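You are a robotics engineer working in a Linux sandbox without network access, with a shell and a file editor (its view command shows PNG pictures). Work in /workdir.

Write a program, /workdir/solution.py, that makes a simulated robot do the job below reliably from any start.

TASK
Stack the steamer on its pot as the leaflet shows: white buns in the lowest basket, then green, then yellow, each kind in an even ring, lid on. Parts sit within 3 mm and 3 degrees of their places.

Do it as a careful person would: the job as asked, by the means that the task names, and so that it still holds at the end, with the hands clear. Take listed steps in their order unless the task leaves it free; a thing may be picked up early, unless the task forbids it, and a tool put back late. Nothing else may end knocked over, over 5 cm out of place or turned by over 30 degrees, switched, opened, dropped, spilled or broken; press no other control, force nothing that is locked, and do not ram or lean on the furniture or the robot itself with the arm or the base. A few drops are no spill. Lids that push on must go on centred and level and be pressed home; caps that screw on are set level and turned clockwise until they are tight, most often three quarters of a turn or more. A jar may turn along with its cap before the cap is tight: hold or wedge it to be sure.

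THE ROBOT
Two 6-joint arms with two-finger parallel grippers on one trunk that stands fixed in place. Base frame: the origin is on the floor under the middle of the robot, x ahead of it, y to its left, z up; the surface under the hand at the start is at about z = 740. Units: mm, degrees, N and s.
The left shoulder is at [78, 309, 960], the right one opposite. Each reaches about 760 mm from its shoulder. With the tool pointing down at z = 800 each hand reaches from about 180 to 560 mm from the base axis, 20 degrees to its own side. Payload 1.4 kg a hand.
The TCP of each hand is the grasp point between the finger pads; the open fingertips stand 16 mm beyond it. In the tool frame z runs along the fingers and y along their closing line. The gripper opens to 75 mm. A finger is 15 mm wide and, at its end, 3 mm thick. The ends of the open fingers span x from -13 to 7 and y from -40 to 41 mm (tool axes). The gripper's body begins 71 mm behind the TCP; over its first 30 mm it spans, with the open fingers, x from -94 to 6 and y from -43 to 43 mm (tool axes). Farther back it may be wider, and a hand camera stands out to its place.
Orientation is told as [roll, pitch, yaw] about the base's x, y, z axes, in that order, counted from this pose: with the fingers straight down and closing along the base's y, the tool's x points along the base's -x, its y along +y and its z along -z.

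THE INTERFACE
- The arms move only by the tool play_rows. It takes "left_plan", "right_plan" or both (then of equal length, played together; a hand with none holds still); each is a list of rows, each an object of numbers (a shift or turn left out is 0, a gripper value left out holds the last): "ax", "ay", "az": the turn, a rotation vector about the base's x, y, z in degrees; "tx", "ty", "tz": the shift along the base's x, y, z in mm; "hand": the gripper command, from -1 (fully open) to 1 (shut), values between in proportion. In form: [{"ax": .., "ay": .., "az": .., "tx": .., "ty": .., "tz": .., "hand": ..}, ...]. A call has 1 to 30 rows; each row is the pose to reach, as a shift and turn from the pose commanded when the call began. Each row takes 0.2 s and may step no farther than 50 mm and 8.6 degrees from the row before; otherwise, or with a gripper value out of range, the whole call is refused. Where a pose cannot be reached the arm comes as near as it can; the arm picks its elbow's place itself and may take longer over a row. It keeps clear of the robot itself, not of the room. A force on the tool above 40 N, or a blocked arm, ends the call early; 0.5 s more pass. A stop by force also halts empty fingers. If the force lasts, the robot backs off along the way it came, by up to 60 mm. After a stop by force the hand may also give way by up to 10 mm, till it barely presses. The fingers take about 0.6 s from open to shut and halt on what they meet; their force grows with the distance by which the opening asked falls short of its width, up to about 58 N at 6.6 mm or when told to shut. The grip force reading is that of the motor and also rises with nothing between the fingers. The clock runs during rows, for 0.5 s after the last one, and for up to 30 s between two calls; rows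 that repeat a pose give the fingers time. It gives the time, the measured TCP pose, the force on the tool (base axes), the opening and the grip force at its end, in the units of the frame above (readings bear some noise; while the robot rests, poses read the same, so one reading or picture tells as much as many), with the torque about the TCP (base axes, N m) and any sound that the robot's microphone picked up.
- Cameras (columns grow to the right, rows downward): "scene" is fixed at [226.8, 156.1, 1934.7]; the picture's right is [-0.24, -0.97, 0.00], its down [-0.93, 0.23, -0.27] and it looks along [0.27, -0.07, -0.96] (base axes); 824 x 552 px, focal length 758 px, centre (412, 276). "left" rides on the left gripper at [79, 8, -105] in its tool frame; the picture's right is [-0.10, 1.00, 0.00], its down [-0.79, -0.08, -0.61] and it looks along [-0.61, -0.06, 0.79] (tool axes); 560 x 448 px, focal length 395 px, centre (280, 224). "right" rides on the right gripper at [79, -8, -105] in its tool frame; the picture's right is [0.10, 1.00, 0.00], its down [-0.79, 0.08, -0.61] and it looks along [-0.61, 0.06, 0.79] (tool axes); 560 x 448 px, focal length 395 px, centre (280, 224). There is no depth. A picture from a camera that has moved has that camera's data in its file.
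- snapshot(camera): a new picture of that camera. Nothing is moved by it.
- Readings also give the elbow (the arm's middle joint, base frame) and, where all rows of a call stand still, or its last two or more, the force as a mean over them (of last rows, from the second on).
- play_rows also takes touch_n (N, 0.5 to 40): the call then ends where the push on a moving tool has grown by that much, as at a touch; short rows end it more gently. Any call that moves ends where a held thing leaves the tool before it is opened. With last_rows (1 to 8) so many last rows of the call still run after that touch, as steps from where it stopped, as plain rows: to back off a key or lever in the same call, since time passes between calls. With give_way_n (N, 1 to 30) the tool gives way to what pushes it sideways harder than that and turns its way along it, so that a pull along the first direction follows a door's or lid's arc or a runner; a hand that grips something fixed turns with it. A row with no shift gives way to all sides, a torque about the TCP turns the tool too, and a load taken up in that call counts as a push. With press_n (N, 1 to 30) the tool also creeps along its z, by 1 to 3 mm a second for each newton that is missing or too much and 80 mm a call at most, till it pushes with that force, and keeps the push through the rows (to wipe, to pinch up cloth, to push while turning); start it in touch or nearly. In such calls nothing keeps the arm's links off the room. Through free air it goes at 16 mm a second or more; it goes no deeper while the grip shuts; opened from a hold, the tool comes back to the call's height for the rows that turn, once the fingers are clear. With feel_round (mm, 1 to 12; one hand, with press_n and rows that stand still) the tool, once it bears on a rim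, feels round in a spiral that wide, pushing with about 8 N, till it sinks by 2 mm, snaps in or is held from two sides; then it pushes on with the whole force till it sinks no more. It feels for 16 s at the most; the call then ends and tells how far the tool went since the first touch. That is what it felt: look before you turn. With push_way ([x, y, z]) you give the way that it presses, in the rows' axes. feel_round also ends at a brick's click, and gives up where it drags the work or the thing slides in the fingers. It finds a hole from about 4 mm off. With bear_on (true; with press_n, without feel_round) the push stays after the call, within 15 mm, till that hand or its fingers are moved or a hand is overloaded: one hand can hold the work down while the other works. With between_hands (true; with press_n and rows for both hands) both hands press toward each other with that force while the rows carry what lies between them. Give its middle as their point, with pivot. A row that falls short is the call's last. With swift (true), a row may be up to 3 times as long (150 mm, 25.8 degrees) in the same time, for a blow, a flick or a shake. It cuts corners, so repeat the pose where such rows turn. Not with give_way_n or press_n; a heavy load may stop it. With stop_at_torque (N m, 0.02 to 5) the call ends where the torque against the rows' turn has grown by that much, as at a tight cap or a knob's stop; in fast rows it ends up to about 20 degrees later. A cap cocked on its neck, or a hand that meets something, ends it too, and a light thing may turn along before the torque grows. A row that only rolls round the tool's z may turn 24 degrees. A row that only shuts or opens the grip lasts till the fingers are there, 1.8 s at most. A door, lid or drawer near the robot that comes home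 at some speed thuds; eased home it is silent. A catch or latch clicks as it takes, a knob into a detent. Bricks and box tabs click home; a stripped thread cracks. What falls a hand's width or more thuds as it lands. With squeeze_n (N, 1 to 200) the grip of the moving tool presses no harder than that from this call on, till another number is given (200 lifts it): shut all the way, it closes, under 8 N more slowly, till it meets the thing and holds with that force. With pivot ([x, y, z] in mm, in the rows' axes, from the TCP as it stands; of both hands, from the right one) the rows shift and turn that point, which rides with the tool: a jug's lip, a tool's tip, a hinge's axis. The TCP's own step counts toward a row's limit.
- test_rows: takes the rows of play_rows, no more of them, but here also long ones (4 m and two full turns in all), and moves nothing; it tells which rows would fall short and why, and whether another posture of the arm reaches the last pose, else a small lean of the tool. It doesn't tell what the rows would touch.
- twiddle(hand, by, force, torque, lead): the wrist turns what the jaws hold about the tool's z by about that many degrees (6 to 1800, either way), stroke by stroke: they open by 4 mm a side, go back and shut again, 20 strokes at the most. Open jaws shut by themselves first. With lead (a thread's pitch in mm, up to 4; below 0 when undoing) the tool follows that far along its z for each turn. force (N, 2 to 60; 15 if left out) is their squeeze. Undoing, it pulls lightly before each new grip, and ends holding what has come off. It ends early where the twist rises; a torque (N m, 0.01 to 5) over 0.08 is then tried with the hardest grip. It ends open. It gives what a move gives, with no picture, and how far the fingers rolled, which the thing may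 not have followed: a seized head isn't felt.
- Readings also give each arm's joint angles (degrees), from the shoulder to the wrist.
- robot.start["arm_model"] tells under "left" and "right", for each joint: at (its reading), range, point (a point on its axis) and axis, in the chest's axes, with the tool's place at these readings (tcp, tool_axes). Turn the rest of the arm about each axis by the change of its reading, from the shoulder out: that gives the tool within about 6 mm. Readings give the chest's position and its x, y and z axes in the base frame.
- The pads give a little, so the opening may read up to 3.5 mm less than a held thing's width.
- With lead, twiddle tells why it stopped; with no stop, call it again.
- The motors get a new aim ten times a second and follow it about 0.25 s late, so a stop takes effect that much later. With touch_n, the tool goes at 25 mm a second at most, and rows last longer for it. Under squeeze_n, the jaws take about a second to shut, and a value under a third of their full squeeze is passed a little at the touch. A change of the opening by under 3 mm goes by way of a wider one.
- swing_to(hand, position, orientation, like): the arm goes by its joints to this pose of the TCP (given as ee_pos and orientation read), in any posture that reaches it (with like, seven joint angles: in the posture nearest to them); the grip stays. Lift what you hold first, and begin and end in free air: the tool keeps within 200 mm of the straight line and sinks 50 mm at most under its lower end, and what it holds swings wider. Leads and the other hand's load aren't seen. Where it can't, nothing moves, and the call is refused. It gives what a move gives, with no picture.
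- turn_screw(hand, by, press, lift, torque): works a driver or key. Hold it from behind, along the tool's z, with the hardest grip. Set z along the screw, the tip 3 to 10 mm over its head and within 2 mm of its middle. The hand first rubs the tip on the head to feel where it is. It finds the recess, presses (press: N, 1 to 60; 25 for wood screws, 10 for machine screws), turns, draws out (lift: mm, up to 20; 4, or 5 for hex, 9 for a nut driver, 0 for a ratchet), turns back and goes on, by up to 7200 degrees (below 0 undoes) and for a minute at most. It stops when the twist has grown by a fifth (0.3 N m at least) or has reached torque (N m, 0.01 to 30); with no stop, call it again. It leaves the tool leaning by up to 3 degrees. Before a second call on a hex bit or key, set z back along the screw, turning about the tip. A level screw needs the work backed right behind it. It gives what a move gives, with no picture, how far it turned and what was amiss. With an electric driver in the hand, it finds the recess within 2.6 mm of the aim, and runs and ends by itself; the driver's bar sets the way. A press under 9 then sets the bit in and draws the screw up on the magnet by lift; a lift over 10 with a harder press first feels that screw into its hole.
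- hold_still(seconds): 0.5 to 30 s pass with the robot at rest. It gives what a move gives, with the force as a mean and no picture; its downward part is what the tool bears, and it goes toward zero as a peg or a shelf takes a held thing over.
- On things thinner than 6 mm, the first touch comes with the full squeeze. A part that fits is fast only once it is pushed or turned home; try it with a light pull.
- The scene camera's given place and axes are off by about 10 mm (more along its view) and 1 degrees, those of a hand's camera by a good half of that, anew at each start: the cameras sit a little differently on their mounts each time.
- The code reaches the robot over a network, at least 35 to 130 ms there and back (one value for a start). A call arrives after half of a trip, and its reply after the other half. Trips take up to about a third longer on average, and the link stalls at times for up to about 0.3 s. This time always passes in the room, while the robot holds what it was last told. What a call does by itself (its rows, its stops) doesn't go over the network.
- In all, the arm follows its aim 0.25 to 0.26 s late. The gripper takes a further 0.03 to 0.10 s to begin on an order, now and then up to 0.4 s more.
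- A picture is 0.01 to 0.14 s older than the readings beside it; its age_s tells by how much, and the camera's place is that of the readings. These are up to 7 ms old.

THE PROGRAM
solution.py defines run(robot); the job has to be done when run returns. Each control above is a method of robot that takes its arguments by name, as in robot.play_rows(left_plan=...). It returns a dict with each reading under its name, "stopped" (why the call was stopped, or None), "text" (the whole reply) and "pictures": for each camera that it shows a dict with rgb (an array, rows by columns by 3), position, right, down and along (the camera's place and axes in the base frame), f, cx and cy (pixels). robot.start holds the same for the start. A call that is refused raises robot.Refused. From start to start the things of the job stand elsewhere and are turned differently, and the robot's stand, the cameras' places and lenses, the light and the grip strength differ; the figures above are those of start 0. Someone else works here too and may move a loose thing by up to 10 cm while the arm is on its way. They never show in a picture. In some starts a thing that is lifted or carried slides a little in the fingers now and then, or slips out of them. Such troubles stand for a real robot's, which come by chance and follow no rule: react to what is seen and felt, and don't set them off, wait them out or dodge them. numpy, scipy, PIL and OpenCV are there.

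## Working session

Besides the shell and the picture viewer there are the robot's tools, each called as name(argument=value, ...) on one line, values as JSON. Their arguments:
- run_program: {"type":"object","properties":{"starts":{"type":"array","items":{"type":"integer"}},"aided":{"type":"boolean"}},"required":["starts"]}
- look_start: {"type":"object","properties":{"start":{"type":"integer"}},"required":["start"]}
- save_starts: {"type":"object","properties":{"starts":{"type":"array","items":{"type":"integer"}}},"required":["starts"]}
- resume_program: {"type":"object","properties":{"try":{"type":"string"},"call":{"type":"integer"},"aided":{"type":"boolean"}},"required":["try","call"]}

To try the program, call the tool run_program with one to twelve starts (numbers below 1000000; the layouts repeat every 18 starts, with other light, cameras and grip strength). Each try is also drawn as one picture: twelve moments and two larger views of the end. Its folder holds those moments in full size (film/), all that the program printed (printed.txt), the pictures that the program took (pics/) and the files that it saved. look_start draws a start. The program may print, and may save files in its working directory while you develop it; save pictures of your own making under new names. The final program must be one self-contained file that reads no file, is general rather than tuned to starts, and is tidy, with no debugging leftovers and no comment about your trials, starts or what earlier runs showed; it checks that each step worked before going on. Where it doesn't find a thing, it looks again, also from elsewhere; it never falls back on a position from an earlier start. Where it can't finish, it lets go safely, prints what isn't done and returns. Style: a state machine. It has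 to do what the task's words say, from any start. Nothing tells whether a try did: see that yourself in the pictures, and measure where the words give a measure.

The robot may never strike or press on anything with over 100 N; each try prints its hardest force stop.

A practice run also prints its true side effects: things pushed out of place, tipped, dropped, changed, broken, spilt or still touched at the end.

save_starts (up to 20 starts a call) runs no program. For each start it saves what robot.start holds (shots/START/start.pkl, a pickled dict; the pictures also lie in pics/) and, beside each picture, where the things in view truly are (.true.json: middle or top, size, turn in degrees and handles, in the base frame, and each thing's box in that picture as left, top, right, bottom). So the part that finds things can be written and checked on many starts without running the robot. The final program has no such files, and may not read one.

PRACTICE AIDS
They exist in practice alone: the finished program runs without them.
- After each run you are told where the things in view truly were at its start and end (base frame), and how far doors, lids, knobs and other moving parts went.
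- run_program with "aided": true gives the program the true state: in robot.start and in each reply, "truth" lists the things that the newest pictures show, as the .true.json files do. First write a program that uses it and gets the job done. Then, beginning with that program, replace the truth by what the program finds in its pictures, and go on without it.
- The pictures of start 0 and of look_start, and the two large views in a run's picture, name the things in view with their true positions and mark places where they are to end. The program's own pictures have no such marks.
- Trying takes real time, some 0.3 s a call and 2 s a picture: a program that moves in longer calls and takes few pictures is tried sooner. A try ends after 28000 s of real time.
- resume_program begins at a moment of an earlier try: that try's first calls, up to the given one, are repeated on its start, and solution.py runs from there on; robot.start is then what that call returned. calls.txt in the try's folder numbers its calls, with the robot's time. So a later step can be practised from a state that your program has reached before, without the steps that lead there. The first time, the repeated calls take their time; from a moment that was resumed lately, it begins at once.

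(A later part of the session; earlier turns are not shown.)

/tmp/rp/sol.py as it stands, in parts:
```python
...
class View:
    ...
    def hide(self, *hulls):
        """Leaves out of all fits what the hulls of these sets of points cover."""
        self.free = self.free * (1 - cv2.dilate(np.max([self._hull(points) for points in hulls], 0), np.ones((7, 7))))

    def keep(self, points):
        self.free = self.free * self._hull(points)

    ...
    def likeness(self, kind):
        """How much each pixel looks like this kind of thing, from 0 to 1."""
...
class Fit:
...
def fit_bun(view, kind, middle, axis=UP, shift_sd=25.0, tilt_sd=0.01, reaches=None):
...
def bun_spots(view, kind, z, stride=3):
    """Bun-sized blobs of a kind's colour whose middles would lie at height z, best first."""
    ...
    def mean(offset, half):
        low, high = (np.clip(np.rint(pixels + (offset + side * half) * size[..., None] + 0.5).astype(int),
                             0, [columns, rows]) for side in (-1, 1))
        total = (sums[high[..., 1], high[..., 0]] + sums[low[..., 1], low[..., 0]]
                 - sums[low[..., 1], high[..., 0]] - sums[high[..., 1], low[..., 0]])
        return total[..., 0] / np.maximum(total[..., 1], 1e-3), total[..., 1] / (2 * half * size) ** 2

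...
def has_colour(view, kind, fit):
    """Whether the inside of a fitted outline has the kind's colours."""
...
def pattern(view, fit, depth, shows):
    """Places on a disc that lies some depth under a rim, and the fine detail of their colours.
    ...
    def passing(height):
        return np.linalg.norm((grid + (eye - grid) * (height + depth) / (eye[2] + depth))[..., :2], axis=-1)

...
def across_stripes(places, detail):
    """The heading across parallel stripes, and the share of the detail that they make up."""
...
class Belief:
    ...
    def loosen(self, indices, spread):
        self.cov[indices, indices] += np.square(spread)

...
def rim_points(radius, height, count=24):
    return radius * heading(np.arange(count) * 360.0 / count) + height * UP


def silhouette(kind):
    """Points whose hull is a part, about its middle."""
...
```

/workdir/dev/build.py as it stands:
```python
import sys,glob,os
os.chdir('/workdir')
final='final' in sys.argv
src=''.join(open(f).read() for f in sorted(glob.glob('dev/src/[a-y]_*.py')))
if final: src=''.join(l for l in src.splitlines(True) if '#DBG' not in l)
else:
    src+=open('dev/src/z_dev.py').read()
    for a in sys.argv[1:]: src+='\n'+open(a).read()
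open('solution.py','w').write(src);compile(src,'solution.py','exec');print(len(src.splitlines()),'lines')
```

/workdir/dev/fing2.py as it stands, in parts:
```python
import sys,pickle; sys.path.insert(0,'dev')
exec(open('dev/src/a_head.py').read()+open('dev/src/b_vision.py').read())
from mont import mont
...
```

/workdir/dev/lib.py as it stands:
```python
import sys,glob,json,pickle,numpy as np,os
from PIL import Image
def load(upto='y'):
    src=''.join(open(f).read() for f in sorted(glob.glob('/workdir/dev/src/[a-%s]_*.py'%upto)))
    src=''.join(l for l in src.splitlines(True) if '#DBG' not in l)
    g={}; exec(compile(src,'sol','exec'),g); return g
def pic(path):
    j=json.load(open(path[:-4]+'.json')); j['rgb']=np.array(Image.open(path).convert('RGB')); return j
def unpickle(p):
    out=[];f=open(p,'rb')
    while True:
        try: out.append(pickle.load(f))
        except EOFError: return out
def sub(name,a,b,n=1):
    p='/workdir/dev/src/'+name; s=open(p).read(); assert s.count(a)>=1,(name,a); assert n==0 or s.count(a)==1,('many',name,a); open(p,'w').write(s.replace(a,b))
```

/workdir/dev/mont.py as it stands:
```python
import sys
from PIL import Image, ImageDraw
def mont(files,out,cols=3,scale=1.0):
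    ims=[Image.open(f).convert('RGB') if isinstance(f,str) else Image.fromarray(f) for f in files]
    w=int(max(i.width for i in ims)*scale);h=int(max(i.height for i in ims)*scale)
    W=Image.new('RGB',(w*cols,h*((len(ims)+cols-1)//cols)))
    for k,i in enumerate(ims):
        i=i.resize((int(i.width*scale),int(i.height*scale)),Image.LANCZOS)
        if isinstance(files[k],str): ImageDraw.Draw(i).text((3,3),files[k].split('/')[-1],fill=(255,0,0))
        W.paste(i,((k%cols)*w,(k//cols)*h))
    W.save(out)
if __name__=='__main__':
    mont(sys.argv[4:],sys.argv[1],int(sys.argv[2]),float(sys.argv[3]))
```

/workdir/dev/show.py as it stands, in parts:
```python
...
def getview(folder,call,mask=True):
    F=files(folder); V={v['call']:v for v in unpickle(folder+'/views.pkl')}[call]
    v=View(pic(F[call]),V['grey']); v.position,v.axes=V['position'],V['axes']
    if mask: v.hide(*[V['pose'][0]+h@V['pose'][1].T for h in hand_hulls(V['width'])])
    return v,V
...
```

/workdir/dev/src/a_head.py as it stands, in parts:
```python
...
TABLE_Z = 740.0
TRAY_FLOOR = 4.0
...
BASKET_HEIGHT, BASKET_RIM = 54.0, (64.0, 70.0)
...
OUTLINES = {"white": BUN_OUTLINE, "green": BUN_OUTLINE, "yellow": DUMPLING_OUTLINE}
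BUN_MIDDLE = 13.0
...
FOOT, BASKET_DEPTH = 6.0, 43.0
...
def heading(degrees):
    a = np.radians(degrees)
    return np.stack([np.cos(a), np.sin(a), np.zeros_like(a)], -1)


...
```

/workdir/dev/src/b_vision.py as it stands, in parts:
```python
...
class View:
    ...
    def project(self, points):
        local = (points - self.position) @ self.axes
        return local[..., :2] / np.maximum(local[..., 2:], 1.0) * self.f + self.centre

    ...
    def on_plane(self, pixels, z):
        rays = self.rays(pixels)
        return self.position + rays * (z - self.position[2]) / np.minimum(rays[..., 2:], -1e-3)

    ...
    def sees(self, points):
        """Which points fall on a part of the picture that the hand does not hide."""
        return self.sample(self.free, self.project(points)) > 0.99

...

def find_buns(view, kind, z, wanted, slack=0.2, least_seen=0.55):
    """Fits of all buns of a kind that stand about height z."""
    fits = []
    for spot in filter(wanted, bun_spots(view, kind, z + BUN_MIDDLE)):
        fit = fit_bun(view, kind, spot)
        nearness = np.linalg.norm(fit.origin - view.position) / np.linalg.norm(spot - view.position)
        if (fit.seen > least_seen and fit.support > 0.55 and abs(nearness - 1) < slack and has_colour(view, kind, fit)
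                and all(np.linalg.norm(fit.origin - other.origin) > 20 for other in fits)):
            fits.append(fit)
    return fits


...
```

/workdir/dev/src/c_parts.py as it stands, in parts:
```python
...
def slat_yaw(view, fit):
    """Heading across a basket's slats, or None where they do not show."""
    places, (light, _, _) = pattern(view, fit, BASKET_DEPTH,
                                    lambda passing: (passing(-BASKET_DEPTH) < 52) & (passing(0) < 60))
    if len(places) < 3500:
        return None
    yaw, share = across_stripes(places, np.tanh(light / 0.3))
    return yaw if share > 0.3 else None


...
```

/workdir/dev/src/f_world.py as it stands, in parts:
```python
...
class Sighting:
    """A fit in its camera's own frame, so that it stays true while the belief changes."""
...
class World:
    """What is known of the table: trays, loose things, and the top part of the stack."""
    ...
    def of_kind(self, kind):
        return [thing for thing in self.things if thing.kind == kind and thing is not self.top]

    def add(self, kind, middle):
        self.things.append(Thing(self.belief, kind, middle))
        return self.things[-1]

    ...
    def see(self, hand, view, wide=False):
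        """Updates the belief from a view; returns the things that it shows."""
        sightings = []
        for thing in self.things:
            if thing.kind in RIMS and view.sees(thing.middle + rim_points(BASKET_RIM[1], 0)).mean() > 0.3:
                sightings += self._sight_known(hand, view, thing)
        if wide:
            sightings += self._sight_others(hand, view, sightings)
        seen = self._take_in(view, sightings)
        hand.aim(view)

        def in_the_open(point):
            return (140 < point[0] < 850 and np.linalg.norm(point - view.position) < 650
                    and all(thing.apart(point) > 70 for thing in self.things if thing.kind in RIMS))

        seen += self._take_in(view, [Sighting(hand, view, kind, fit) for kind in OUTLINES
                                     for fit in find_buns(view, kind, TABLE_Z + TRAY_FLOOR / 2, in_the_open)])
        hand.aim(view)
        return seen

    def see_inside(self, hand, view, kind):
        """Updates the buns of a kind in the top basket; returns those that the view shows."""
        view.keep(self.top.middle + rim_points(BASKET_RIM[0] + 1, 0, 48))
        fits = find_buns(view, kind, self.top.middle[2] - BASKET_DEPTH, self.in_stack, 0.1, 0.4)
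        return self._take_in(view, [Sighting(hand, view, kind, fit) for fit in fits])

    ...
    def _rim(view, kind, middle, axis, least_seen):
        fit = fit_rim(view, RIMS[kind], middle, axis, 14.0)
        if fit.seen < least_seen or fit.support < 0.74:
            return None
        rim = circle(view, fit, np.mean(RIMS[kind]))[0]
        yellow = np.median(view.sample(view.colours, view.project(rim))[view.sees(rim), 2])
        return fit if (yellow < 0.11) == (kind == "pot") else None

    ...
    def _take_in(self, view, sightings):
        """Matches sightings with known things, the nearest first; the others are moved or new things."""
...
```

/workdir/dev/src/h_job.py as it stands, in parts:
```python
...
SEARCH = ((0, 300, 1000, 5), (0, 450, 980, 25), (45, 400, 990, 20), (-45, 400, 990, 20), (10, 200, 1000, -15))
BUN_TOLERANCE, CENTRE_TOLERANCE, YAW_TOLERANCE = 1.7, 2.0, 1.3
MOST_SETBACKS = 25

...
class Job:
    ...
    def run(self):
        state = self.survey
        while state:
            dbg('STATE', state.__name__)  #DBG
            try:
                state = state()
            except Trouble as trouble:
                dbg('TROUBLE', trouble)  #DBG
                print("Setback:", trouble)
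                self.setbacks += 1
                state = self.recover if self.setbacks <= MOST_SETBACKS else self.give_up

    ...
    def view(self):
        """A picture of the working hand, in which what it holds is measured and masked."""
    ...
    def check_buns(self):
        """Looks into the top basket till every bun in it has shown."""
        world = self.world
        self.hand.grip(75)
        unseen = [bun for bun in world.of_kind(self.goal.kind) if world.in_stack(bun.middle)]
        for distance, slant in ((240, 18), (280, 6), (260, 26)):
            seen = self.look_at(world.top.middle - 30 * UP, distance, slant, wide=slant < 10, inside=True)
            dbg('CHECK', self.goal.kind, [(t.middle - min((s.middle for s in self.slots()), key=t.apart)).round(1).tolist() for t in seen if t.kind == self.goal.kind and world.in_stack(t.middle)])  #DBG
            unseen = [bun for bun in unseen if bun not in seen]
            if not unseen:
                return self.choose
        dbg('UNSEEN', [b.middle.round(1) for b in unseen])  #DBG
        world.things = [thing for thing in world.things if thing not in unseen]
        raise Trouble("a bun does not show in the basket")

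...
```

```bash
cd /workdir; cat > dev/t8.py <<'E'
import sys; sys.path.insert(0,'/workdir/dev')
from show import *
np.set_printoptions(precision=2,suppress=True,linewidth=200)
F='runs/010_start11'
for V in unpickle(F+'/views.pkl'):
    if V['call'] in(108,111,114): print([(t['centre'],t['yaw']) for t in V['truth'] if t['name']=='pork bun'])
    v,V=getview(F,V['call'])
    if V['hold']: H=V['hold'];p,R=V['pose']; v.hide(p+(H['middle']+silhouette(H['kind'])@H['axes'].T)@R.T)
    for k,m,y,a,top in V['things']:
        if k!='basket': continue
        fit=World._rim(v,k,m,a,0.28)
        if fit is None: continue
        places, (light, _, _) = pattern(v, fit, BASKET_DEPTH, lambda passing: (passing(-BASKET_DEPTH) < 52) & (passing(0) < 60))
        if len(places)<3500: continue
        d=np.tanh(light/0.3); yaw,share=across_stripes(places,d); x=places@heading(yaw)
        P=np.arange(6,30,0.1); w=[abs(np.mean(d*np.exp(2j*np.pi*x/p)))/d.std() for p in P]
        print(V['call'],top,len(places),'yaw %.1f share %.2f period %.1f wave %.2f'%(yaw,share,P[np.argmax(w)],max(w)))
E
python3 dev/t8.py; python3 dev/show.py runs/010_start11 3 0.8 39 126 189 186 172 208
```

```text
6 False 9180 yaw 47.6 share 0.86 period 17.2 wave 0.55
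31 False 10732 yaw 178.5 share 0.88 period 17.1 wave 0.52
31 False 7391 yaw 23.6 share 0.87 period 17.2 wave 0.54
37 False 5368 yaw 23.2 share 0.86 period 17.1 wave 0.53
39 False 3584 yaw 48.9 share 0.85 period 17.4 wave 0.60
41 False 8144 yaw 48.6 share 0.87 period 17.1 wave 0.56
57 False 9902 yaw 48.3 share 0.88 period 17.4 wave 0.59
57 False 13057 yaw -1.4 share 0.87 period 17.3 wave 0.53
70 True 6001 yaw 178.2 share 0.67 period 17.9 wave 0.45
79 True 13263 yaw 178.2 share 0.72 period 17.6 wave 0.47
[([432.0, 214.0, 833.0], 109.0), ([308.0, 133.0, 754.0], 103.0), ([431.0, 169.0, 833.0], -52.0), ([596.0, -8.0, 754.0], -20.0), ([487.0, -38.0, 758.0], -2.0)]
108 True 13263 yaw 178.1 share 0.55 period 18.2 wave 0.31
[([432.0, 214.0, 833.0], 109.0), ([308.0, 133.0, 754.0], 103.0), ([431.0, 169.0, 833.0], -52.0), ([672.0, -46.0, 754.0], -20.0), ([487.0, -38.0, 758.0], -2.0)]
[([432.0, 214.0, 833.0], 109.0), ([308.0, 133.0, 754.0], 103.0), ([431.0, 169.0, 833.0], -52.0), ([672.0, -46.0, 754.0], -20.0), ([487.0, -38.0, 758.0], -2.0)]
138 False 9713 yaw 48.5 share 0.87 period 17.3 wave 0.59
138 True 13263 yaw 177.8 share 0.44 period 17.8 wave 0.30
162 True 13263 yaw 177.7 share 0.25 period 18.2 wave 0.18
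172 True 4281 yaw -0.9 share 0.56 period 16.8 wave 0.31
186 True 13263 yaw -1.3 share 0.26 period 17.3 wave 0.17
189 True 3683 yaw 125.9 share 0.34 period 29.9 wave 0.25
192 False 5552 yaw 48.1 share 0.85 period 17.2 wave 0.58
192 True 12448 yaw 178.3 share 0.24 period 17.8 wave 0.16
196 True 10095 yaw 175.9 share 0.22 period 29.9 wave 0.17
208 True 7947 yaw 174.6 share 0.26 period 17.9 wave 0.22
218 True 13263 yaw 177.4 share 0.20 period 17.6 wave 0.16
220 True 13263 yaw 178.1 share 0.21 period 18.1 wave 0.16
```

View /tmp/m.png

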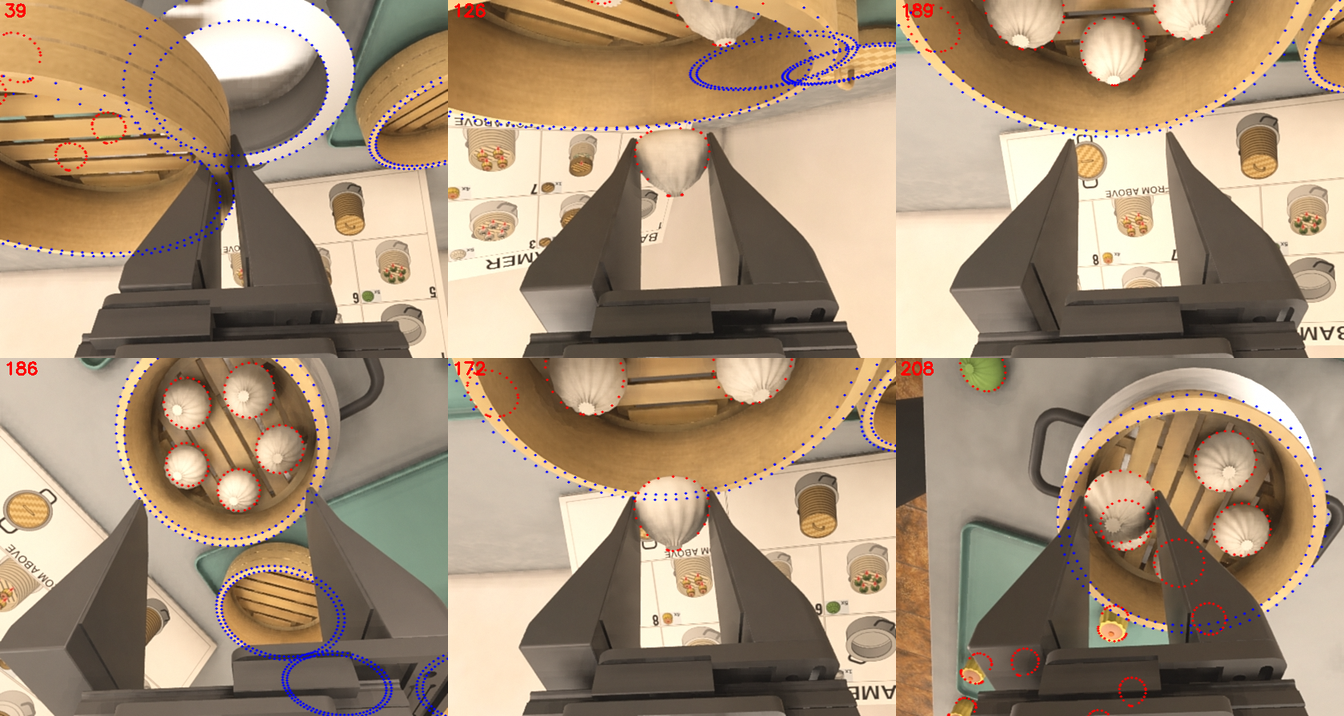

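```bash
cd /workdir; cat > dev/t8.py <<'E'
import sys; sys.path.insert(0,'/workdir/dev')
from show import *
np.set_printoptions(precision=2,suppress=True,linewidth=200)
F='runs/010_start11'
for c in (189,218):
    v,V=getview(F,c)
    top=[t for t in V['things'] if t[4]][0][1]
    v.keep(top + rim_points(BASKET_RIM[0] + 1, 0, 48))
    S=bun_spots(v,'white',top[2]-43+13)
    H=[t[1] for t in V['things'] if t[0]=='white']
    for s in S+H:
        f=fit_bun(v,'white',s); print(s,f.origin,round(f.seen,2),round(f.support,2),np.linalg.norm(f.origin-v.position)/np.linalg.norm(s-v.position),has_colour(v,'white',f))
    print()
    if c==189: ims=[(v.likeness('white')[...,None]*255*np.ones(3)*(0.5+0.5*v.free[...,None])).astype(np.uint8),v.rgb.astype(np.uint8)]
mont(ims,'/tmp/m.png',2,1)
E
python3 dev/t8.py
```

```text
[486.18 145.61 831.53] [483.04 145.76 830.76] 0.54 0.9 0.9913540236134681 True
[502.96 184.12 831.53] [509.93 182.49 827.03] 1.0 0.25 1.0484596172404617 True
[494.28 223.59 831.53] [484.24 219.63 831.95] 0.46 0.85 0.9542785137035128 True
[487.23 168.25 831.53] [486.6  175.57 829.81] 0.54 0.2 1.0000096916559698 True
[486.88 201.48 831.53] [482.18 202.53 830.  ] 0.43 0.17 0.9888036172415418 False
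[441.43 207.79 831.65] [441.43 207.79 831.65] 0.0 0.0 1.0 False
[440.1  163.22 832.21] [440.1  163.22 832.21] 0.0 0.0 1.0 False
[484.65 219.98 831.79] [483.95 219.56 832.21] 0.46 0.88 0.9947563973973423 True
[482.37 146.52 832.34] [482.96 145.8  830.84] 0.54 0.9 1.0104128600171163 True
[511.3  183.02 831.77] [508.94 182.51 833.28] 1.0 0.94 0.9843831027420544 True

[513.63 182.78 831.42] [510.85 182.38 834.71] 1.0 0.84 0.9841135287306515 True
[477.87 139.76 831.42] [482.7  146.42 833.29] 1.0 0.89 0.989313410123427 True
[439.31 156.77 831.42] [440.92 161.84 833.73] 1.0 0.71 0.9855258128502398 True
[439.78 195.95 831.42] [435.72 194.34 832.97] 1.0 0.86 0.9927676035915948 True
[487.27 219.91 831.42] [484.96 219.31 833.12] 1.0 0.62 0.9904523862659093 True
[472.9  234.57 831.42] [476.93 231.77 828.54] 0.68 0.2 1.0156099543187185 True
[430.3  215.02 831.42] [433.55 210.67 826.9 ] 1.0 0.22 1.0215470883305677 True
[440.18 163.2  832.12] [440.93 161.91 833.85] 1.0 0.71 0.9946896301571625 True
[484.67 220.03 831.85] [484.95 219.32 833.15] 1.0 0.62 0.9951188128973056 True
[482.46 146.66 832.35] [482.69 146.44 833.32] 1.0 0.89 0.9969464027794851 True
[511.06 182.97 832.14] [510.84 182.38 834.74] 1.0 0.84 0.9905028253202205 True
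[435.43 195.14 831.45] [435.72 194.34 832.99] 1.0 0.86 0.9939172960459134 True
```

View /tmp/m.png

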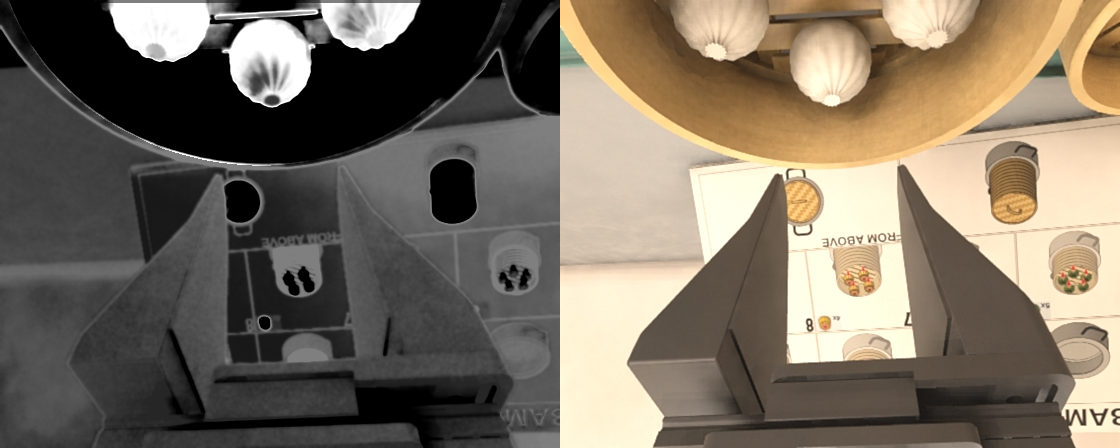

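```bash
cd /workdir; cat > /tmp/e.py <<'E'
import sys; sys.path.insert(0,'/workdir/dev')
from lib import *
sub('b_vision.py','''def find_buns(view, kind, z, wanted, slack=0.2, least_seen=0.55):
    """Fits of all buns of a kind that stand about height z."""
    fits = []
    for spot in filter(wanted, bun_spots(view, kind, z + BUN_MIDDLE)):
        fit = fit_bun(view, kind, spot)
''','''def find_buns(view, kind, z, wanted, expected, slack=0.2, least_seen=0.55):
    """Fits of all buns of a kind that stand about height z; the expected places are tried first."""
    fits = []
    for spot in filter(wanted, [spot for spot in expected if view.sees(spot[None]).all()]
                       + bun_spots(view, kind, z + BUN_MIDDLE)):
        if any(np.linalg.norm((spot - other.origin)[:2]) < 14 for other in fits):
            continue
        fit = fit_bun(view, kind, spot)
        if fit.support < 0.55 and fit.seen > least_seen:
            fit = fit_bun(view, kind, view.on_plane(view.project(fit.origin), spot[2]))
''')
sub('f_world.py','''        seen += self._take_in(view, [Sighting(hand, view, kind, fit) for kind in OUTLINES
                                     for fit in find_buns(view, kind, TABLE_Z + TRAY_FLOOR / 2, in_the_open)])
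''','''        seen += self._take_in(view, [Sighting(hand, view, kind, fit) for kind in OUTLINES for fit in find_buns(
            view, kind, TABLE_Z + TRAY_FLOOR / 2, in_the_open, self.places(kind))])
''')
sub('f_world.py','self.in_stack, 0.1, 0.4)','self.in_stack, self.places(kind), 0.1, 0.4)')
sub('f_world.py','''    def add(self, kind, middle):''','''    def places(self, kind):
        return [thing.middle for thing in self.of_kind(kind)]

    def add(self, kind, middle):''')
sub('c_parts.py','return yaw if share > 0.3 else None','return yaw if share > 0.6 else None')
sub('h_job.py','''        for distance, slant in ((240, 18)''','''        for bun in unseen:
            world.belief.loosen(bun.indices[:2], 1.0)
        for distance, slant in ((240, 18)''')
sub('h_job.py','BUN_TOLERANCE, CENTRE_TOLERANCE, YAW_TOLERANCE = 1.7,','BUN_TOLERANCE, CENTRE_TOLERANCE, YAW_TOLERANCE = 2.1,')
sub('h_job.py','MOST_SETBACKS = 25','MOST_SETBACKS = 8')
sub('h_job.py','''                print("Setback:", trouble)
''','')
E
python3 /tmp/e.py && python3 dev/build.py
```

```text
1954 lines
```

run_program(starts=[11,4,6], aided=true)

```text
start 11: the program ran to its end; ended at 893 s after 639 calls; force stops 0; side effects: none; picture: runs/011_start11/film.png
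truly, at the start (base frame, mm): steamer pot middle [463.0, 190.0, 777.0], turned -90.0 degrees; bamboo basket middle [357.0, 385.0, 771.0], turned -90.0 degrees; pork bun middle [427.0, -151.0, 758.0], turned -14.0 degrees; pork bun middle [308.0, 133.0, 754.0], turned 103.0 degrees; pork bun middle [464.0, -262.0, 754.0], turned 2.0 degrees; pork bun middle [596.0, -8.0, 754.0], turned -20.0 degrees; pork bun middle [487.0, -38.0, 758.0], turned -2.0 degrees; bamboo basket middle [357.0, 551.0, 771.0], turned -65.0 degrees; spinach bun middle [286.0, 223.0, 754.0], turned -112.0 degrees; spinach bun middle [507.0, -92.0, 758.0], turned 88.0 degrees; spinach bun middle [365.0, -100.0, 758.0], turned -8.0 degrees; spinach bun middle [484.0, -179.0, 758.0], turned -111.0 degrees; spinach bun middle [546.0, 56.0, 758.0], turned -33.0 degrees; bamboo basket middle [523.0, 385.0, 771.0], turned -40.0 degrees; open dumpling middle [596.0, -178.0, 755.0], turned -107.0 degrees; open dumpling middle [454.0, 13.0, 759.0], turned 2.0 degrees
truly, at the end (base frame, mm): steamer pot middle [463.0, 190.0, 777.0], turned -90.0 degrees; bamboo basket middle [462.0, 190.0, 835.0], turned -90.0 degrees; bamboo basket middle [460.0, 190.0, 882.0], turned -92.0 degrees; spinach bun middle [498.0, 188.0, 880.0], turned -34.0 degrees; bamboo basket middle [461.0, 190.0, 929.0], turned -91.0 degrees; open dumpling middle [596.0, -178.0, 755.0], turned -107.0 degrees; open dumpling middle [454.0, 13.0, 759.0], turned 1.0 degrees; open dumpling middle [427.0, 191.0, 928.0], turned 10.0 degrees; open dumpling middle [463.0, 225.0, 928.0], turned 84.0 degrees; bamboo lid middle [523.0, 551.0, 770.0], turned -90.0 degrees; parts tray middle [440.0, 468.0, 746.0], turned -90.0 degrees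; bamboo steamer leaflet middle [787.0, 257.0, 873.0], turned -82.0 degrees; parts tray middle [423.0, -71.0, 746.0], turned -90.0 degrees
Not done.

start 4: the program ran to its end; ended at 414 s after 235 calls; force stops 0; side effects: none; picture: runs/011_start4/film.png
truly, at the start (base frame, mm): steamer pot middle [430.0, 28.0, 777.0], turned -90.0 degrees; bamboo basket middle [285.0, 257.0, 771.0], turned -95.0 degrees; pork bun middle [552.0, -141.0, 754.0], turned 143.0 degrees; pork bun middle [375.0, -267.0, 758.0], turned -178.0 degrees; pork bun middle [353.0, -178.0, 758.0], turned 94.0 degrees; pork bun middle [481.0, -351.0, 758.0], turned 172.0 degrees; pork bun middle [292.0, -145.0, 758.0], turned 91.0 degrees; bamboo basket middle [298.0, 422.0, 771.0], turned -70.0 degrees; spinach bun middle [681.0, -190.0, 754.0], turned 163.0 degrees; spinach bun middle [282.0, -240.0, 758.0], turned 102.0 degrees; spinach bun middle [420.0, -207.0, 758.0], turned -30.0 degrees; spinach bun middle [422.0, -514.0, 754.0], turned 80.0 degrees; spinach bun middle [499.0, -277.0, 758.0], turned 73.0 degrees; bamboo basket middle [451.0, 244.0, 771.0], turned -45.0 degrees; open dumpling middle [251.0, -350.0, 759.0], turned 103.0 degrees; open dumpling middle [481.0, -197.0, 759.0], turned 17.0 degrees
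truly, at the end (base frame, mm): steamer pot middle [430.0, 28.0, 777.0], turned -90.0 degrees; bamboo basket middle [429.0, 29.0, 835.0], turned -90.0 degrees; pork bun middle [399.0, 7.0, 833.0], turned 41.0 degrees; pork bun middle [442.0, 65.0, 833.0], turned -71.0 degrees; pork bun middle [398.0, 51.0, 833.0], turned 1.0 degrees; pork bun middle [475.0, -346.0, 758.0], turned 175.0 degrees; pork bun middle [442.0, -7.0, 833.0], turned 94.0 degrees; bamboo basket middle [298.0, 422.0, 771.0], turned -70.0 degrees; spinach bun middle [681.0, -190.0, 754.0], turned 163.0 degrees; spinach bun middle [279.0, -237.0, 758.0], turned 101.0 degrees; spinach bun middle [417.0, -205.0, 758.0], turned -31.0 degrees; spinach bun middle [422.0, -514.0, 754.0], turned 80.0 degrees; spinach bun middle [495.0, -239.0, 757.0], turned -64.0 degrees; bamboo basket middle [451.0, 244.0, 771.0], turned -45.0 degrees; open dumpling middle [207.0, -3.0, 755.0], turned 1.0 degrees; open dumpling middle [247.0, -347.0, 759.0], turned 102.0 degrees
Not done.

start 6: the program ran to its end; ended at 1120 s after 769 calls; force stops 0; side effects: st lid is still touched; picture: runs/011_start6/film.png
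truly, at the start (base frame, mm): steamer pot middle [513.0, 240.0, 777.0], turned -90.0 degrees; bamboo basket middle [395.0, 458.0, 771.0], turned -92.0 degrees; pork bun middle [396.0, 11.0, 758.0], turned -1.0 degrees; pork bun middle [301.0, -97.0, 754.0], turned -89.0 degrees; pork bun middle [338.0, 315.0, 754.0], turned 52.0 degrees; pork bun middle [300.0, -157.0, 754.0], turned -65.0 degrees; pork bun middle [336.0, 238.0, 754.0], turned -86.0 degrees; bamboo basket middle [400.0, 624.0, 771.0], turned -67.0 degrees; spinach bun middle [400.0, -43.0, 758.0], turned 147.0 degrees; spinach bun middle [436.0, -212.0, 754.0], turned -11.0 degrees; spinach bun middle [602.0, 95.0, 758.0], turned -156.0 degrees; spinach bun middle [571.0, -137.0, 758.0], turned -171.0 degrees; spinach bun middle [379.0, -254.0, 754.0], turned 152.0 degrees; bamboo basket middle [561.0, 453.0, 771.0], turned -42.0 degrees; open dumpling middle [555.0, 12.0, 759.0], turned -93.0 degrees; open dumpling middle [652.0, -30.0, 755.0], turned 36.0 degrees
truly, at the end (base frame, mm): steamer pot middle [513.0, 240.0, 777.0], turned -90.0 degrees; bamboo basket middle [512.0, 240.0, 835.0], turned -90.0 degrees; bamboo basket middle [513.0, 241.0, 882.0], turned -90.0 degrees; spinach bun middle [525.0, 276.0, 880.0], turned -72.0 degrees; bamboo basket middle [512.0, 241.0, 929.0], turned -91.0 degrees; open dumpling middle [547.0, 240.0, 928.0], turned -62.0 degrees; open dumpling middle [513.0, 276.0, 928.0], turned 113.0 degrees; open dumpling middle [479.0, 241.0, 928.0], turned 47.0 degrees; open dumpling middle [513.0, 206.0, 928.0], turned 96.0 degrees; bamboo lid middle [382.0, 224.0, 1093.0], turned -149.0 degrees
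Not done.
```

```bash
cd /workdir; cat > dev/log.sh <<'E'
#!/bin/bash
# brief log
grep -E "CHOSEN|TROUBLE|CUT|CHECK|moved|turned|UNSEEN|route score|STATE (search|give|insp|fin)" runs/$1/debug.txt | cut -c1-${2:-170}
E
chmod +x dev/log.sh; dev/log.sh 011_start11
```

```text
[28 54 18]    moved pot [470.5 184.5 815. ] [471.8 185.8 815.4]
[28 54 19] CHOSEN left basket [368.7 383.7 797.9] tool (0 20 0) goal [470.  185.8 863.1] -1.6321269858462435
[54 86 23] CHECK basket True [-0.3 -0.1 -1.6] from pot [-0.3 -0.1] 0.2 [0. 0. 1.]
[54 86 25] CHOSEN left white [ 425.8 -155.6  757.2] tool (-168 -10 7) goal [441.2 208.7 831.4] None
[74 122 27] CHECK white [[0.5, 1.0, 0.2]]
[74 122 28] CHOSEN left white [ 458.8 -267.4  753. ] tool (-48 50 -7) goal [439.4 163.5 831.7] None
[98 157 31] CHECK white [[-0.2, 0.9, 0.0], [0.3, 0.4, 0.1]]
[98 157 31] CHOSEN left white [598.1 -17.8 753.5] tool (-6 40 0) goal [484.1 220.3 831.9] None
[122 192 34] CHECK white [[-0.1, 1.3, 0.1], [0.4, 0.8, 0.2], [0.1, 1.2, 0.2]]
[122 192 35] CHOSEN left white [488.3 -45.  757.3] tool (-36 45 -0) goal [481.3 147.4 831.9] None
[145 225 37] CHECK white [[-0.0, 1.1, 0.3], [0.4, 0.7, 0.3], [-0.2, -0.5, 0.2], [-0.1, 1.1, 0.3]]
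[145 225 37] CHOSEN left white [315.2 132.1 753.2] tool (42 30 0) goal [509.1 182.7 831.8] None
[164 257 40] CHECK white [[-0.4, 1.0, 0.5], [0.3, 0.8, 0.5], [0.9, 1.0, 0.3], [0.0, 1.3, 0.7], [0.1, -0.2, 0.8]]
[164 257 40] CHOSEN left basket [375.9 548.4 797.8] tool (24 20 0) goal [470.9 184.1 909.5] -2.2271056522690538
[194 298 43] CHECK basket True [-1.3 -0.1 -0.6] from pot [-1.3 -0.1] -0.2 [0. 0. 1.]
[194 298 45] CHOSEN left green [ 364.2 -102.8  756.7] tool (-54 10 0) goal [440.5 207.7 879. ] None
[223 338 48] CHECK green [[-0.0, -0.5, 0.1]]
[223 338 49] CHOSEN left green [ 480.7 -185.5  756.9] tool (-48 45 -7) goal [438.3 163.  878.5] None
[247 372 52] CHECK green [[0.1, 0.2, -0.0], [0.2, -1.0, -0.4]]
[247 372 52] CHOSEN left green [506.6 -99.5 756.9] tool (-42 40 0) goal [483.5 219.8 878.7] None
[272 410 54] CHECK green [[0.1, 0.5, -0.0], [-0.1, -0.4, -0.4], [0.8, 0.3, -0.3]]
[272 410 55] CHOSEN left green [296.4 222.8 752.6] tool (60 40 0) goal [480.4 147.3 878.8] None
[299 449 58] CHECK green [[0.1, 0.2, -0.3], [-0.1, -0.4, -0.1], [0.3, 0.3, -0.1], [0.2, -0.6, -0.5]]
[299 449 65] CHOSEN left green [550.7  47.  757. ] tool (-12 25 7) goal [508.3 182.4 878.9] None
[319 487 67] CHECK green [[-0.0, -0.5, -0.5], [-0.5, -1.2, 0.0], [-0.3, 0.1, 0.0], [0.2, 0.2, -0.2], [0.6, -0.0, -0.5]]
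[319 487 68] CHOSEN left basket [538.2 377.4 797.4] tool (12 20 0) goal [470.1 184.3 956.9] -2.5117594533770777
[352 530 71] CHECK basket True [-1.7  0.7 -1.5] from pot [-2.5  0.8] 0.1 [0. 0. 1.]
[352 530 71] TROUBLE the part does not sit true on the stack
[353 532 71] CHOSEN left basket [468.5 184.9 955.4] tool (-6 20 0) goal [470.2 184.2 956.9] -2.5410478949695148
[383 566 74] CHECK basket True [-1.6  0.8 -1. ] from pot [-2.4  0.9] 0.0 [0. 0. 1.]
[383 566 74] TROUBLE the part does not sit true on the stack
[384 568 74] CHOSEN left basket [468.7 184.9 955.9] tool (-6 20 0) goal [470.3 184.1 956.9] -2.5559131274339437
[413 603 77] CHECK basket True [-1.4  0.9 -0.7] from pot [-2.2  1. ] 0.3 [0. 0. 1.]
[413 603 77] TROUBLE the part does not sit true on the stack
[414 604 77] CHOSEN left basket [469.  184.9 956.2] tool (-6 20 0) goal [470.3 184.  956.8] -2.5649414891349704
[440 637 81] CHECK basket True [-1.6  0.5 -0.9] from pot [-2.4  0.5] 0.3 [0. 0. 1.]
[440 637 81] TROUBLE the part does not sit true on the stack
[441 638 81] CHOSEN left basket [468.9 184.5 956. ] tool (-6 20 0) goal [470.5 184.  956.9] -2.5710690248334744
[471 672 84] CHECK basket True [-1.2  0.4 -1. ] from pot [-2.   0.5] -2.4 [0. 0. 1.]
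[471 672 84] TROUBLE the part does not sit true on the stack
[472 674 84] CHOSEN left basket [469.4 184.4 955.9] tool (-6 20 0) goal [470.6 184.  956.9] -2.5553284597235475
[499 706 86] CHECK basket True [-2.   0.5 -0.9] from pot [-2.9  0.5] 0.2 [0. 0. 1.]
[499 706 86] TROUBLE the part does not sit true on the stack
[500 708 86] CHOSEN left basket [468.7 184.5 956. ] tool (-6 20 0) goal [470.8 184.  956.9] -2.5580558846808703
[531 743 89] CHECK basket True [-2.1  0.1 -1.1] from pot [-2.9  0.1] 0.1 [0. 0. 1.]
[531 743 89] TROUBLE the part does not sit true on the stack
[532 745 89] CHOSEN left basket [468.8 184.1 955.8] tool (-6 20 0) goal [470.9 184.  956.9] -2.557474134592772
[559 776 91] CHECK basket True [-1.8  1.  -0.9] from pot [-2.7  1.1] -1.1 [0. 0. 1.]
[559 776 91] TROUBLE the part does not sit true on the stack
[560 778 91] CHOSEN left basket [469.1 185.  956. ] tool (-6 20 0) goal [471.  184.  956.9] -2.5554541635207713
[588 811 93] CHECK basket True [-1.   0.2 -0.6] from pot [-1.8  0.3] 0.0 [0. 0. 1.]
[588 811 93] CHOSEN left yellow [ 304.  -138.9  756.6] tool (-6 15 0) goal [436.2 185.7 926.3] None
[608 842 95] CHECK yellow [[-0.1, 0.7, 0.1]]
[608 842 95] CHOSEN left yellow [ 281.4 -257.9  752.8] tool (-72 45 0) goal [472.4 218.8 925.7] None
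[633 879 97] CHECK yellow [[0.0, 1.0, 0.1], [0.7, 0.0, 0.5]]
[633 879 97] CHOSEN left yellow [560.6 413.3 757. ] tool (0 45 0) goal [469.4 149.4 925.8] None
[636 887 97]    turned lid -1.8581608759766208 [[7.52409514]]
[636 887 97] STATE inspect
[639 893 98]    turned lid 5.674805889631017 [[-7.08595649]]
[639 893 98] TROUBLE the part was not where it had been seen
[639 893 98] STATE give_up
```

```bash
cd /workdir; dev/log.sh 011_start4 260
```

```text
[23 45 16] STATE search
[54 97 27] CUT left None t: 97.0
[54 97 27] TROUBLE the arm was stopped on its way
[55 98 27] CUT left None t: 97.8
[55 98 27] STATE search
[78 132 37] CHOSEN left basket [301.5 254.5 797.8] tool (-66 20 0) goal [435.1  19.3 863. ] -2.4923716185079012
[105 165 40] CHECK basket True [-0.8 -0.1 -1.7] from pot [-0.8 -0.1] -0.1 [0. 0. 1.]
[105 165 42] CHOSEN left white [ 348.9 -183.7  757.4] tool (48 -0 -7) goal [406.3  42.4 831.4] None
[127 201 44] CHECK white [[-0.5, -0.4, 0.2]]
[127 201 45] CHOSEN left white [ 549.6 -156.9  753.4] tool (-18 48 -0) goal [404.4  -2.1 831.2] None
[149 236 48] CHECK white [[-0.2, 0.7, 0.1], [-0.4, -0.2, 0.0]]
[149 236 48] CHOSEN left white [ 367.5 -273.9  757.3] tool (-66 45 0) goal [449.4  54.6 831.5] None
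[173 273 51] CHECK white [[1.9, 0.5, 0.3], [0.2, 1.0, 0.6], [0.1, -0.7, 0.4]]
[173 273 52] CHOSEN left white [ 290.2 -148.8  757.2] tool (-66 40 0) goal [446.  -18.1 831.6] None
[193 306 55] CHECK white [[-0.1, 0.7, 0.6], [0.5, -0.1, 0.3], [-0.1, -0.4, 0.5], [2.2, 0.6, 0.5]]
[193 306 55] CHOSEN left white [451.3  55.1 832.1] tool (48 45 0) goal [449.1  54.4 831.6] None
[217 342 58] CHECK white [[0.9, -0.7, 0.4], [0.2, 1.0, 1.0], [-0.2, -0.8, 0.9], [1.4, 0.4, 1.1]]
[218 349 60] CHOSEN right white [ 470.1 -363.1  757.3] tool (-12 10 0) goal [ 276. -112.  757.] None
[228 368 61] TROUBLE the part slipped out
[229 369 68] TROUBLE the next part is not found or cannot be gripped
[230 377 73] TROUBLE the next part is not found or cannot be gripped
[231 384 81] TROUBLE the next part is not found or cannot be gripped
[232 392 86] TROUBLE the next part is not found or cannot be gripped
[233 398 93] TROUBLE the next part is not found or cannot be gripped
[234 407 100] TROUBLE the next part is not found or cannot be gripped
[235 414 106] TROUBLE the next part is not found or cannot be gripped
[235 414 106] STATE give_up
```

```bash
cd /workdir; dev/log.sh 011_start6 
```

```text
[19 36 13]    turned pot -0.3388339548997109 [[5.33514303]]
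[23 45 18] STATE search
[28 52 18]    turned pot 5.038724972284677 [[-5.59447321]]
[56 100 32] CHOSEN left basket [397.3 453.7 797.7] tool (18 20 0) goal [513.6 234.2 863. ] -0.5663254363919523
[88 140 37] CHECK basket True [-0.8 -0.6 -0.9] from pot [-0.8 -0.6] 2.9 [0. 0. 1.]
[88 140 37] TROUBLE the part does not sit true on the stack
[89 142 37] CHOSEN left basket [513.4 233.9 862.2] tool (0 20 0) goal [514.2 234.4 863.1] -0.6204564410348585
[118 177 41] CHECK basket True [-1.2  0.4 -0.9] from pot [-1.2  0.4] -0.4 [0. 0. 1.]
[118 177 41] CHOSEN left white [ 298.2 -159.9  753.4] tool (-168 5 0) goal [483.5 257.5 832.1] None
[139 214 44] CHECK white [[1.5, -0.1, 0.2]]
[139 214 45] CHOSEN left white [ 299.3 -100.1  753.5] tool (0 10 0) goal [482.8 212.7 831.8] None
[163 248 47] CHECK white [[1.7, 0.4, 0.2], [1.5, -0.5, 0.4]]
[163 248 48] CHOSEN left white [394.8   7.  757.5] tool (-42 45 0) goal [525.9 271.  831.8] None
[166 257 49]    moved yellow [553.5   6.6 757.2] [575.4  -2.2 751.9]
[166 257 49]    moved green [398.1 -46.8 756.9] [375.7 -97.5 758.2]
[166 257 49] STATE inspect
[169 262 50] TROUBLE the part was not where it had been seen
[170 264 50] CHOSEN left white [394.6   7.1 757.5] tool (-78 45 0) goal [526.  270.9 831.7] None
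[173 270 51]    moved yellow [303.3  -8.  752.6] [299.3 -13.1 752.9]
[192 297 53] CHECK white [[1.4, -0.3, 0.4], [-0.8, 0.7, 0.2], [1.7, 0.4, 0.2]]
[192 297 54] CHOSEN left white [338.  233.8 753. ] tool (-90 40 0) goal [524.9 198.3 831.9] None
[217 335 56]    moved yellow [574.8  -1.9 752. ] [556.   -3.2 744.4]
[217 335 56] CHECK white [[1.7, 0.3, 0.3], [-1.5, -2.2, 0.3], [1.6, -0.1, 0.6], [-0.6, 0.2, 0.7]]
[217 335 57] CHOSEN left white [523.8 196.4 832.1] tool (-60 40 0) goal [525.3 198.6 831.8] None
[236 363 60] CHECK white [[1.7, 0.1, 0.6], [0.3, -1.3, 0.2], [-0.6, 0.4, 0.9], [2.1, -0.0, 0.1]]
[236 363 61] CHOSEN left white [340.6 311.9 753.1] tool (84 30 0) goal [552.2 234.6 831.8] None
[262 403 63] CHECK white [[-0.9, 0.2, 1.1], [1.5, -0.5, 0.7], [1.8, 0.6, 0.2], [1.0, 0.4, 0.3]]
[264 407 65] CHECK white [[-0.9, 0.3, 1.1], [1.8, 0.4, 0.2], [0.7, -1.2, 0.4], [1.4, -0.5, 0.8], [0.9, 0.4, 0.4]]
[264 407 65] CHOSEN left basket [405.7 620.7 797.4] tool (36 20 0) goal [513.8 235.  909.7] -0.7746080688066972
[292 447 68] CHECK basket True [-1.7  0.4 -0.8] from pot [-2.5  0.4] 0.1 [0. 0. 1.]
[292 447 68] TROUBLE the part does not sit true on the stack
[293 449 69] CHOSEN left basket [512.3 235.4 908.8] tool (0 20 0) goal [514.  235.  909.6] -0.7827919148217002
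[328 488 72] CHECK basket True [-1.2  0.8 -1. ] from pot [-1.9  0.8] 0.2 [0. 0. 1.]
[328 488 72] TROUBLE the part does not sit true on the stack
[329 489 72] CHOSEN left basket [513.  235.7 908.7] tool (0 20 0) goal [514.2 235.  909.6] -0.7837282519036091
[357 523 75] CHECK basket True [-1.9  0.6 -0.7] from pot [-2.6  0.6] 0.3 [0. 0. 1.]
[357 523 75] TROUBLE the part does not sit true on the stack
[358 524 75] CHOSEN left basket [512.6 235.5 908.9] tool (0 20 0) goal [514.4 235.  909.6] -0.7888194828534045
[361 530 76] STATE inspect
[364 536 77] TROUBLE the part was not where it had been seen
[365 538 77] CHOSEN left basket [512.5 235.4 908.5] tool (-36 20 0) goal [514.5 235.  909.6] -0.7909071586604051
[392 571 80] CHECK basket True [-0.   0.8 -1.5] from pot [-0.7  0.8] -0.4 [0. 0. 1.]
[392 571 81] CHOSEN left green [377.8 -98.9 757. ] tool (-54 10 0) goal [484.2 258.2 878.2] None
[420 610 84] CHECK green [[0.5, 1.1, -0.3]]
[421 618 86] CHOSEN right green [602.5  89.4 756.9] tool (72 51 -0) goal [420.  64. 757.] None
[444 652 89] CHOSEN left green [420.3  63.7 757. ] tool (-36 10 0) goal [483.6 213.3 878.4] None
[465 682 92] CHECK green [[0.1, 1.8, -0.5], [1.4, 1.9, -0.4]]
[465 682 92] CHOSEN left green [485.2 215.1 878.4] tool (6 10 -7) goal [483.8 213.3 878.8] None
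[489 712 94] CHECK green [[-0.1, 1.9, -0.3], [0.5, -0.1, -0.4]]
[489 712 94] CHOSEN left green [ 570.4 -142.   756.6] tool (-54 48 0) goal [527.2 271.6 878.9] None
[510 747 96] CHECK green [[-0.1, 1.8, -0.3], [-0.8, -0.7, 0.0], [0.2, 0.2, -0.7]]
[510 747 97] CHOSEN left green [ 377.5 -256.6  752.8] tool (-60 45 -0) goal [526.4 199.  878.9] None
[534 784 99] CHECK green [[-0.7, -1.0, 0.1], [0.9, 0.6, 0.0], [0.2, -0.9, -0.7], [0.1, 1.1, -0.3]]
[534 784 99] CHOSEN left green [ 434.8 -215.4  752.6] tool (-54 45 0) goal [553.1 234.9 878.9] None
[554 818 101] CHECK green [[0.1, -0.8, 0.1], [-0.8, -0.9, 0.1], [1.1, 1.1, 0.1], [0.3, 0.8, -0.5], [0.5, -1.3, -0.9]]
[554 818 101] CHOSEN left basket [564.6 447.3 797.6] tool (12 20 0) goal [515.  235.3 956.9] -0.7043268117794212
[583 859 104] CHECK basket True [-1.1 -0.1 -1.9] from pot [-1.4  0.2] -0.2 [0. 0. 1.]
[583 859 104] CHOSEN left yellow [304.4  -6.8 753.8] tool (0 15 0) goal [479.9 235.6 925.1] None
[607 894 106] CHECK yellow [[0.3, -0.7, -0.1]]
[607 894 106] CHOSEN left yellow [652.2 -35.4 752.3] tool (-18 50 -0) goal [515.2 270.8 925.5] None
[635 934 108] CHECK yellow [[0.3, -0.8, -0.3], [-0.6, -0.4, 0.4]]
[635 934 108] CHOSEN left yellow [ 472.7 -136.1  757.3] tool (-48 45 0) goal [514.2 201.4 925.8] None
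[660 972 110] CHECK yellow [[-0.5, -0.5, 0.1], [0.5, -0.6, -0.4], [0.4, -0.0, 0.1]]
[660 972 110] CHOSEN left yellow [554.5   7.1 756.9] tool (-30 30 0) goal [549.6 235.3 926. ] None
[683 1006 112] CHECK yellow [[0.3, -0.7, -0.3], [-0.7, -0.7, 0.2], [-0.6, -0.4, 0.4], [0.1, 0.7, 0.0]]
[683 1006 112] CHOSEN left lid [571.6 613.4 768.1] tool (88 5 -35) goal [514.7 235.9 973.9] -0.9757541774053067
[703 1035 114] TROUBLE the stack is not in its place
[714 1052 117] CHOSEN left lid [453.6 480.2 768.2] tool (42 -0 -25) goal [514.7 235.9 974. ] -0.9750711862926487
[717 1054 117] CHOSEN left lid [448.1 487.7 768.2] tool (41 -0 -25) goal [515.  235.6 974. ] -1.23025714208945
[720 1057 117]    moved lid [448.1 487.7 768.2] [447.1 489.6 768. ]
[736 1077 120] TROUBLE the stack is not in its place
[750 1096 122] CHOSEN left lid [452.2 479.5 768.1] tool (42 -0 -25) goal [515.  235.6 974. ] -1.2286232622260749
[753 1098 123] CHOSEN left lid [447.1 485.3 768.1] tool (42 -0 -25) goal [515.2 235.3 974. ] -1.4138898716539066
[756 1102 123]    moved lid [447.1 485.3 768.1] [446.2 487.2 768.3]
[769 1119 125] TROUBLE the stack is not in its place
[769 1119 125] STATE give_up
```

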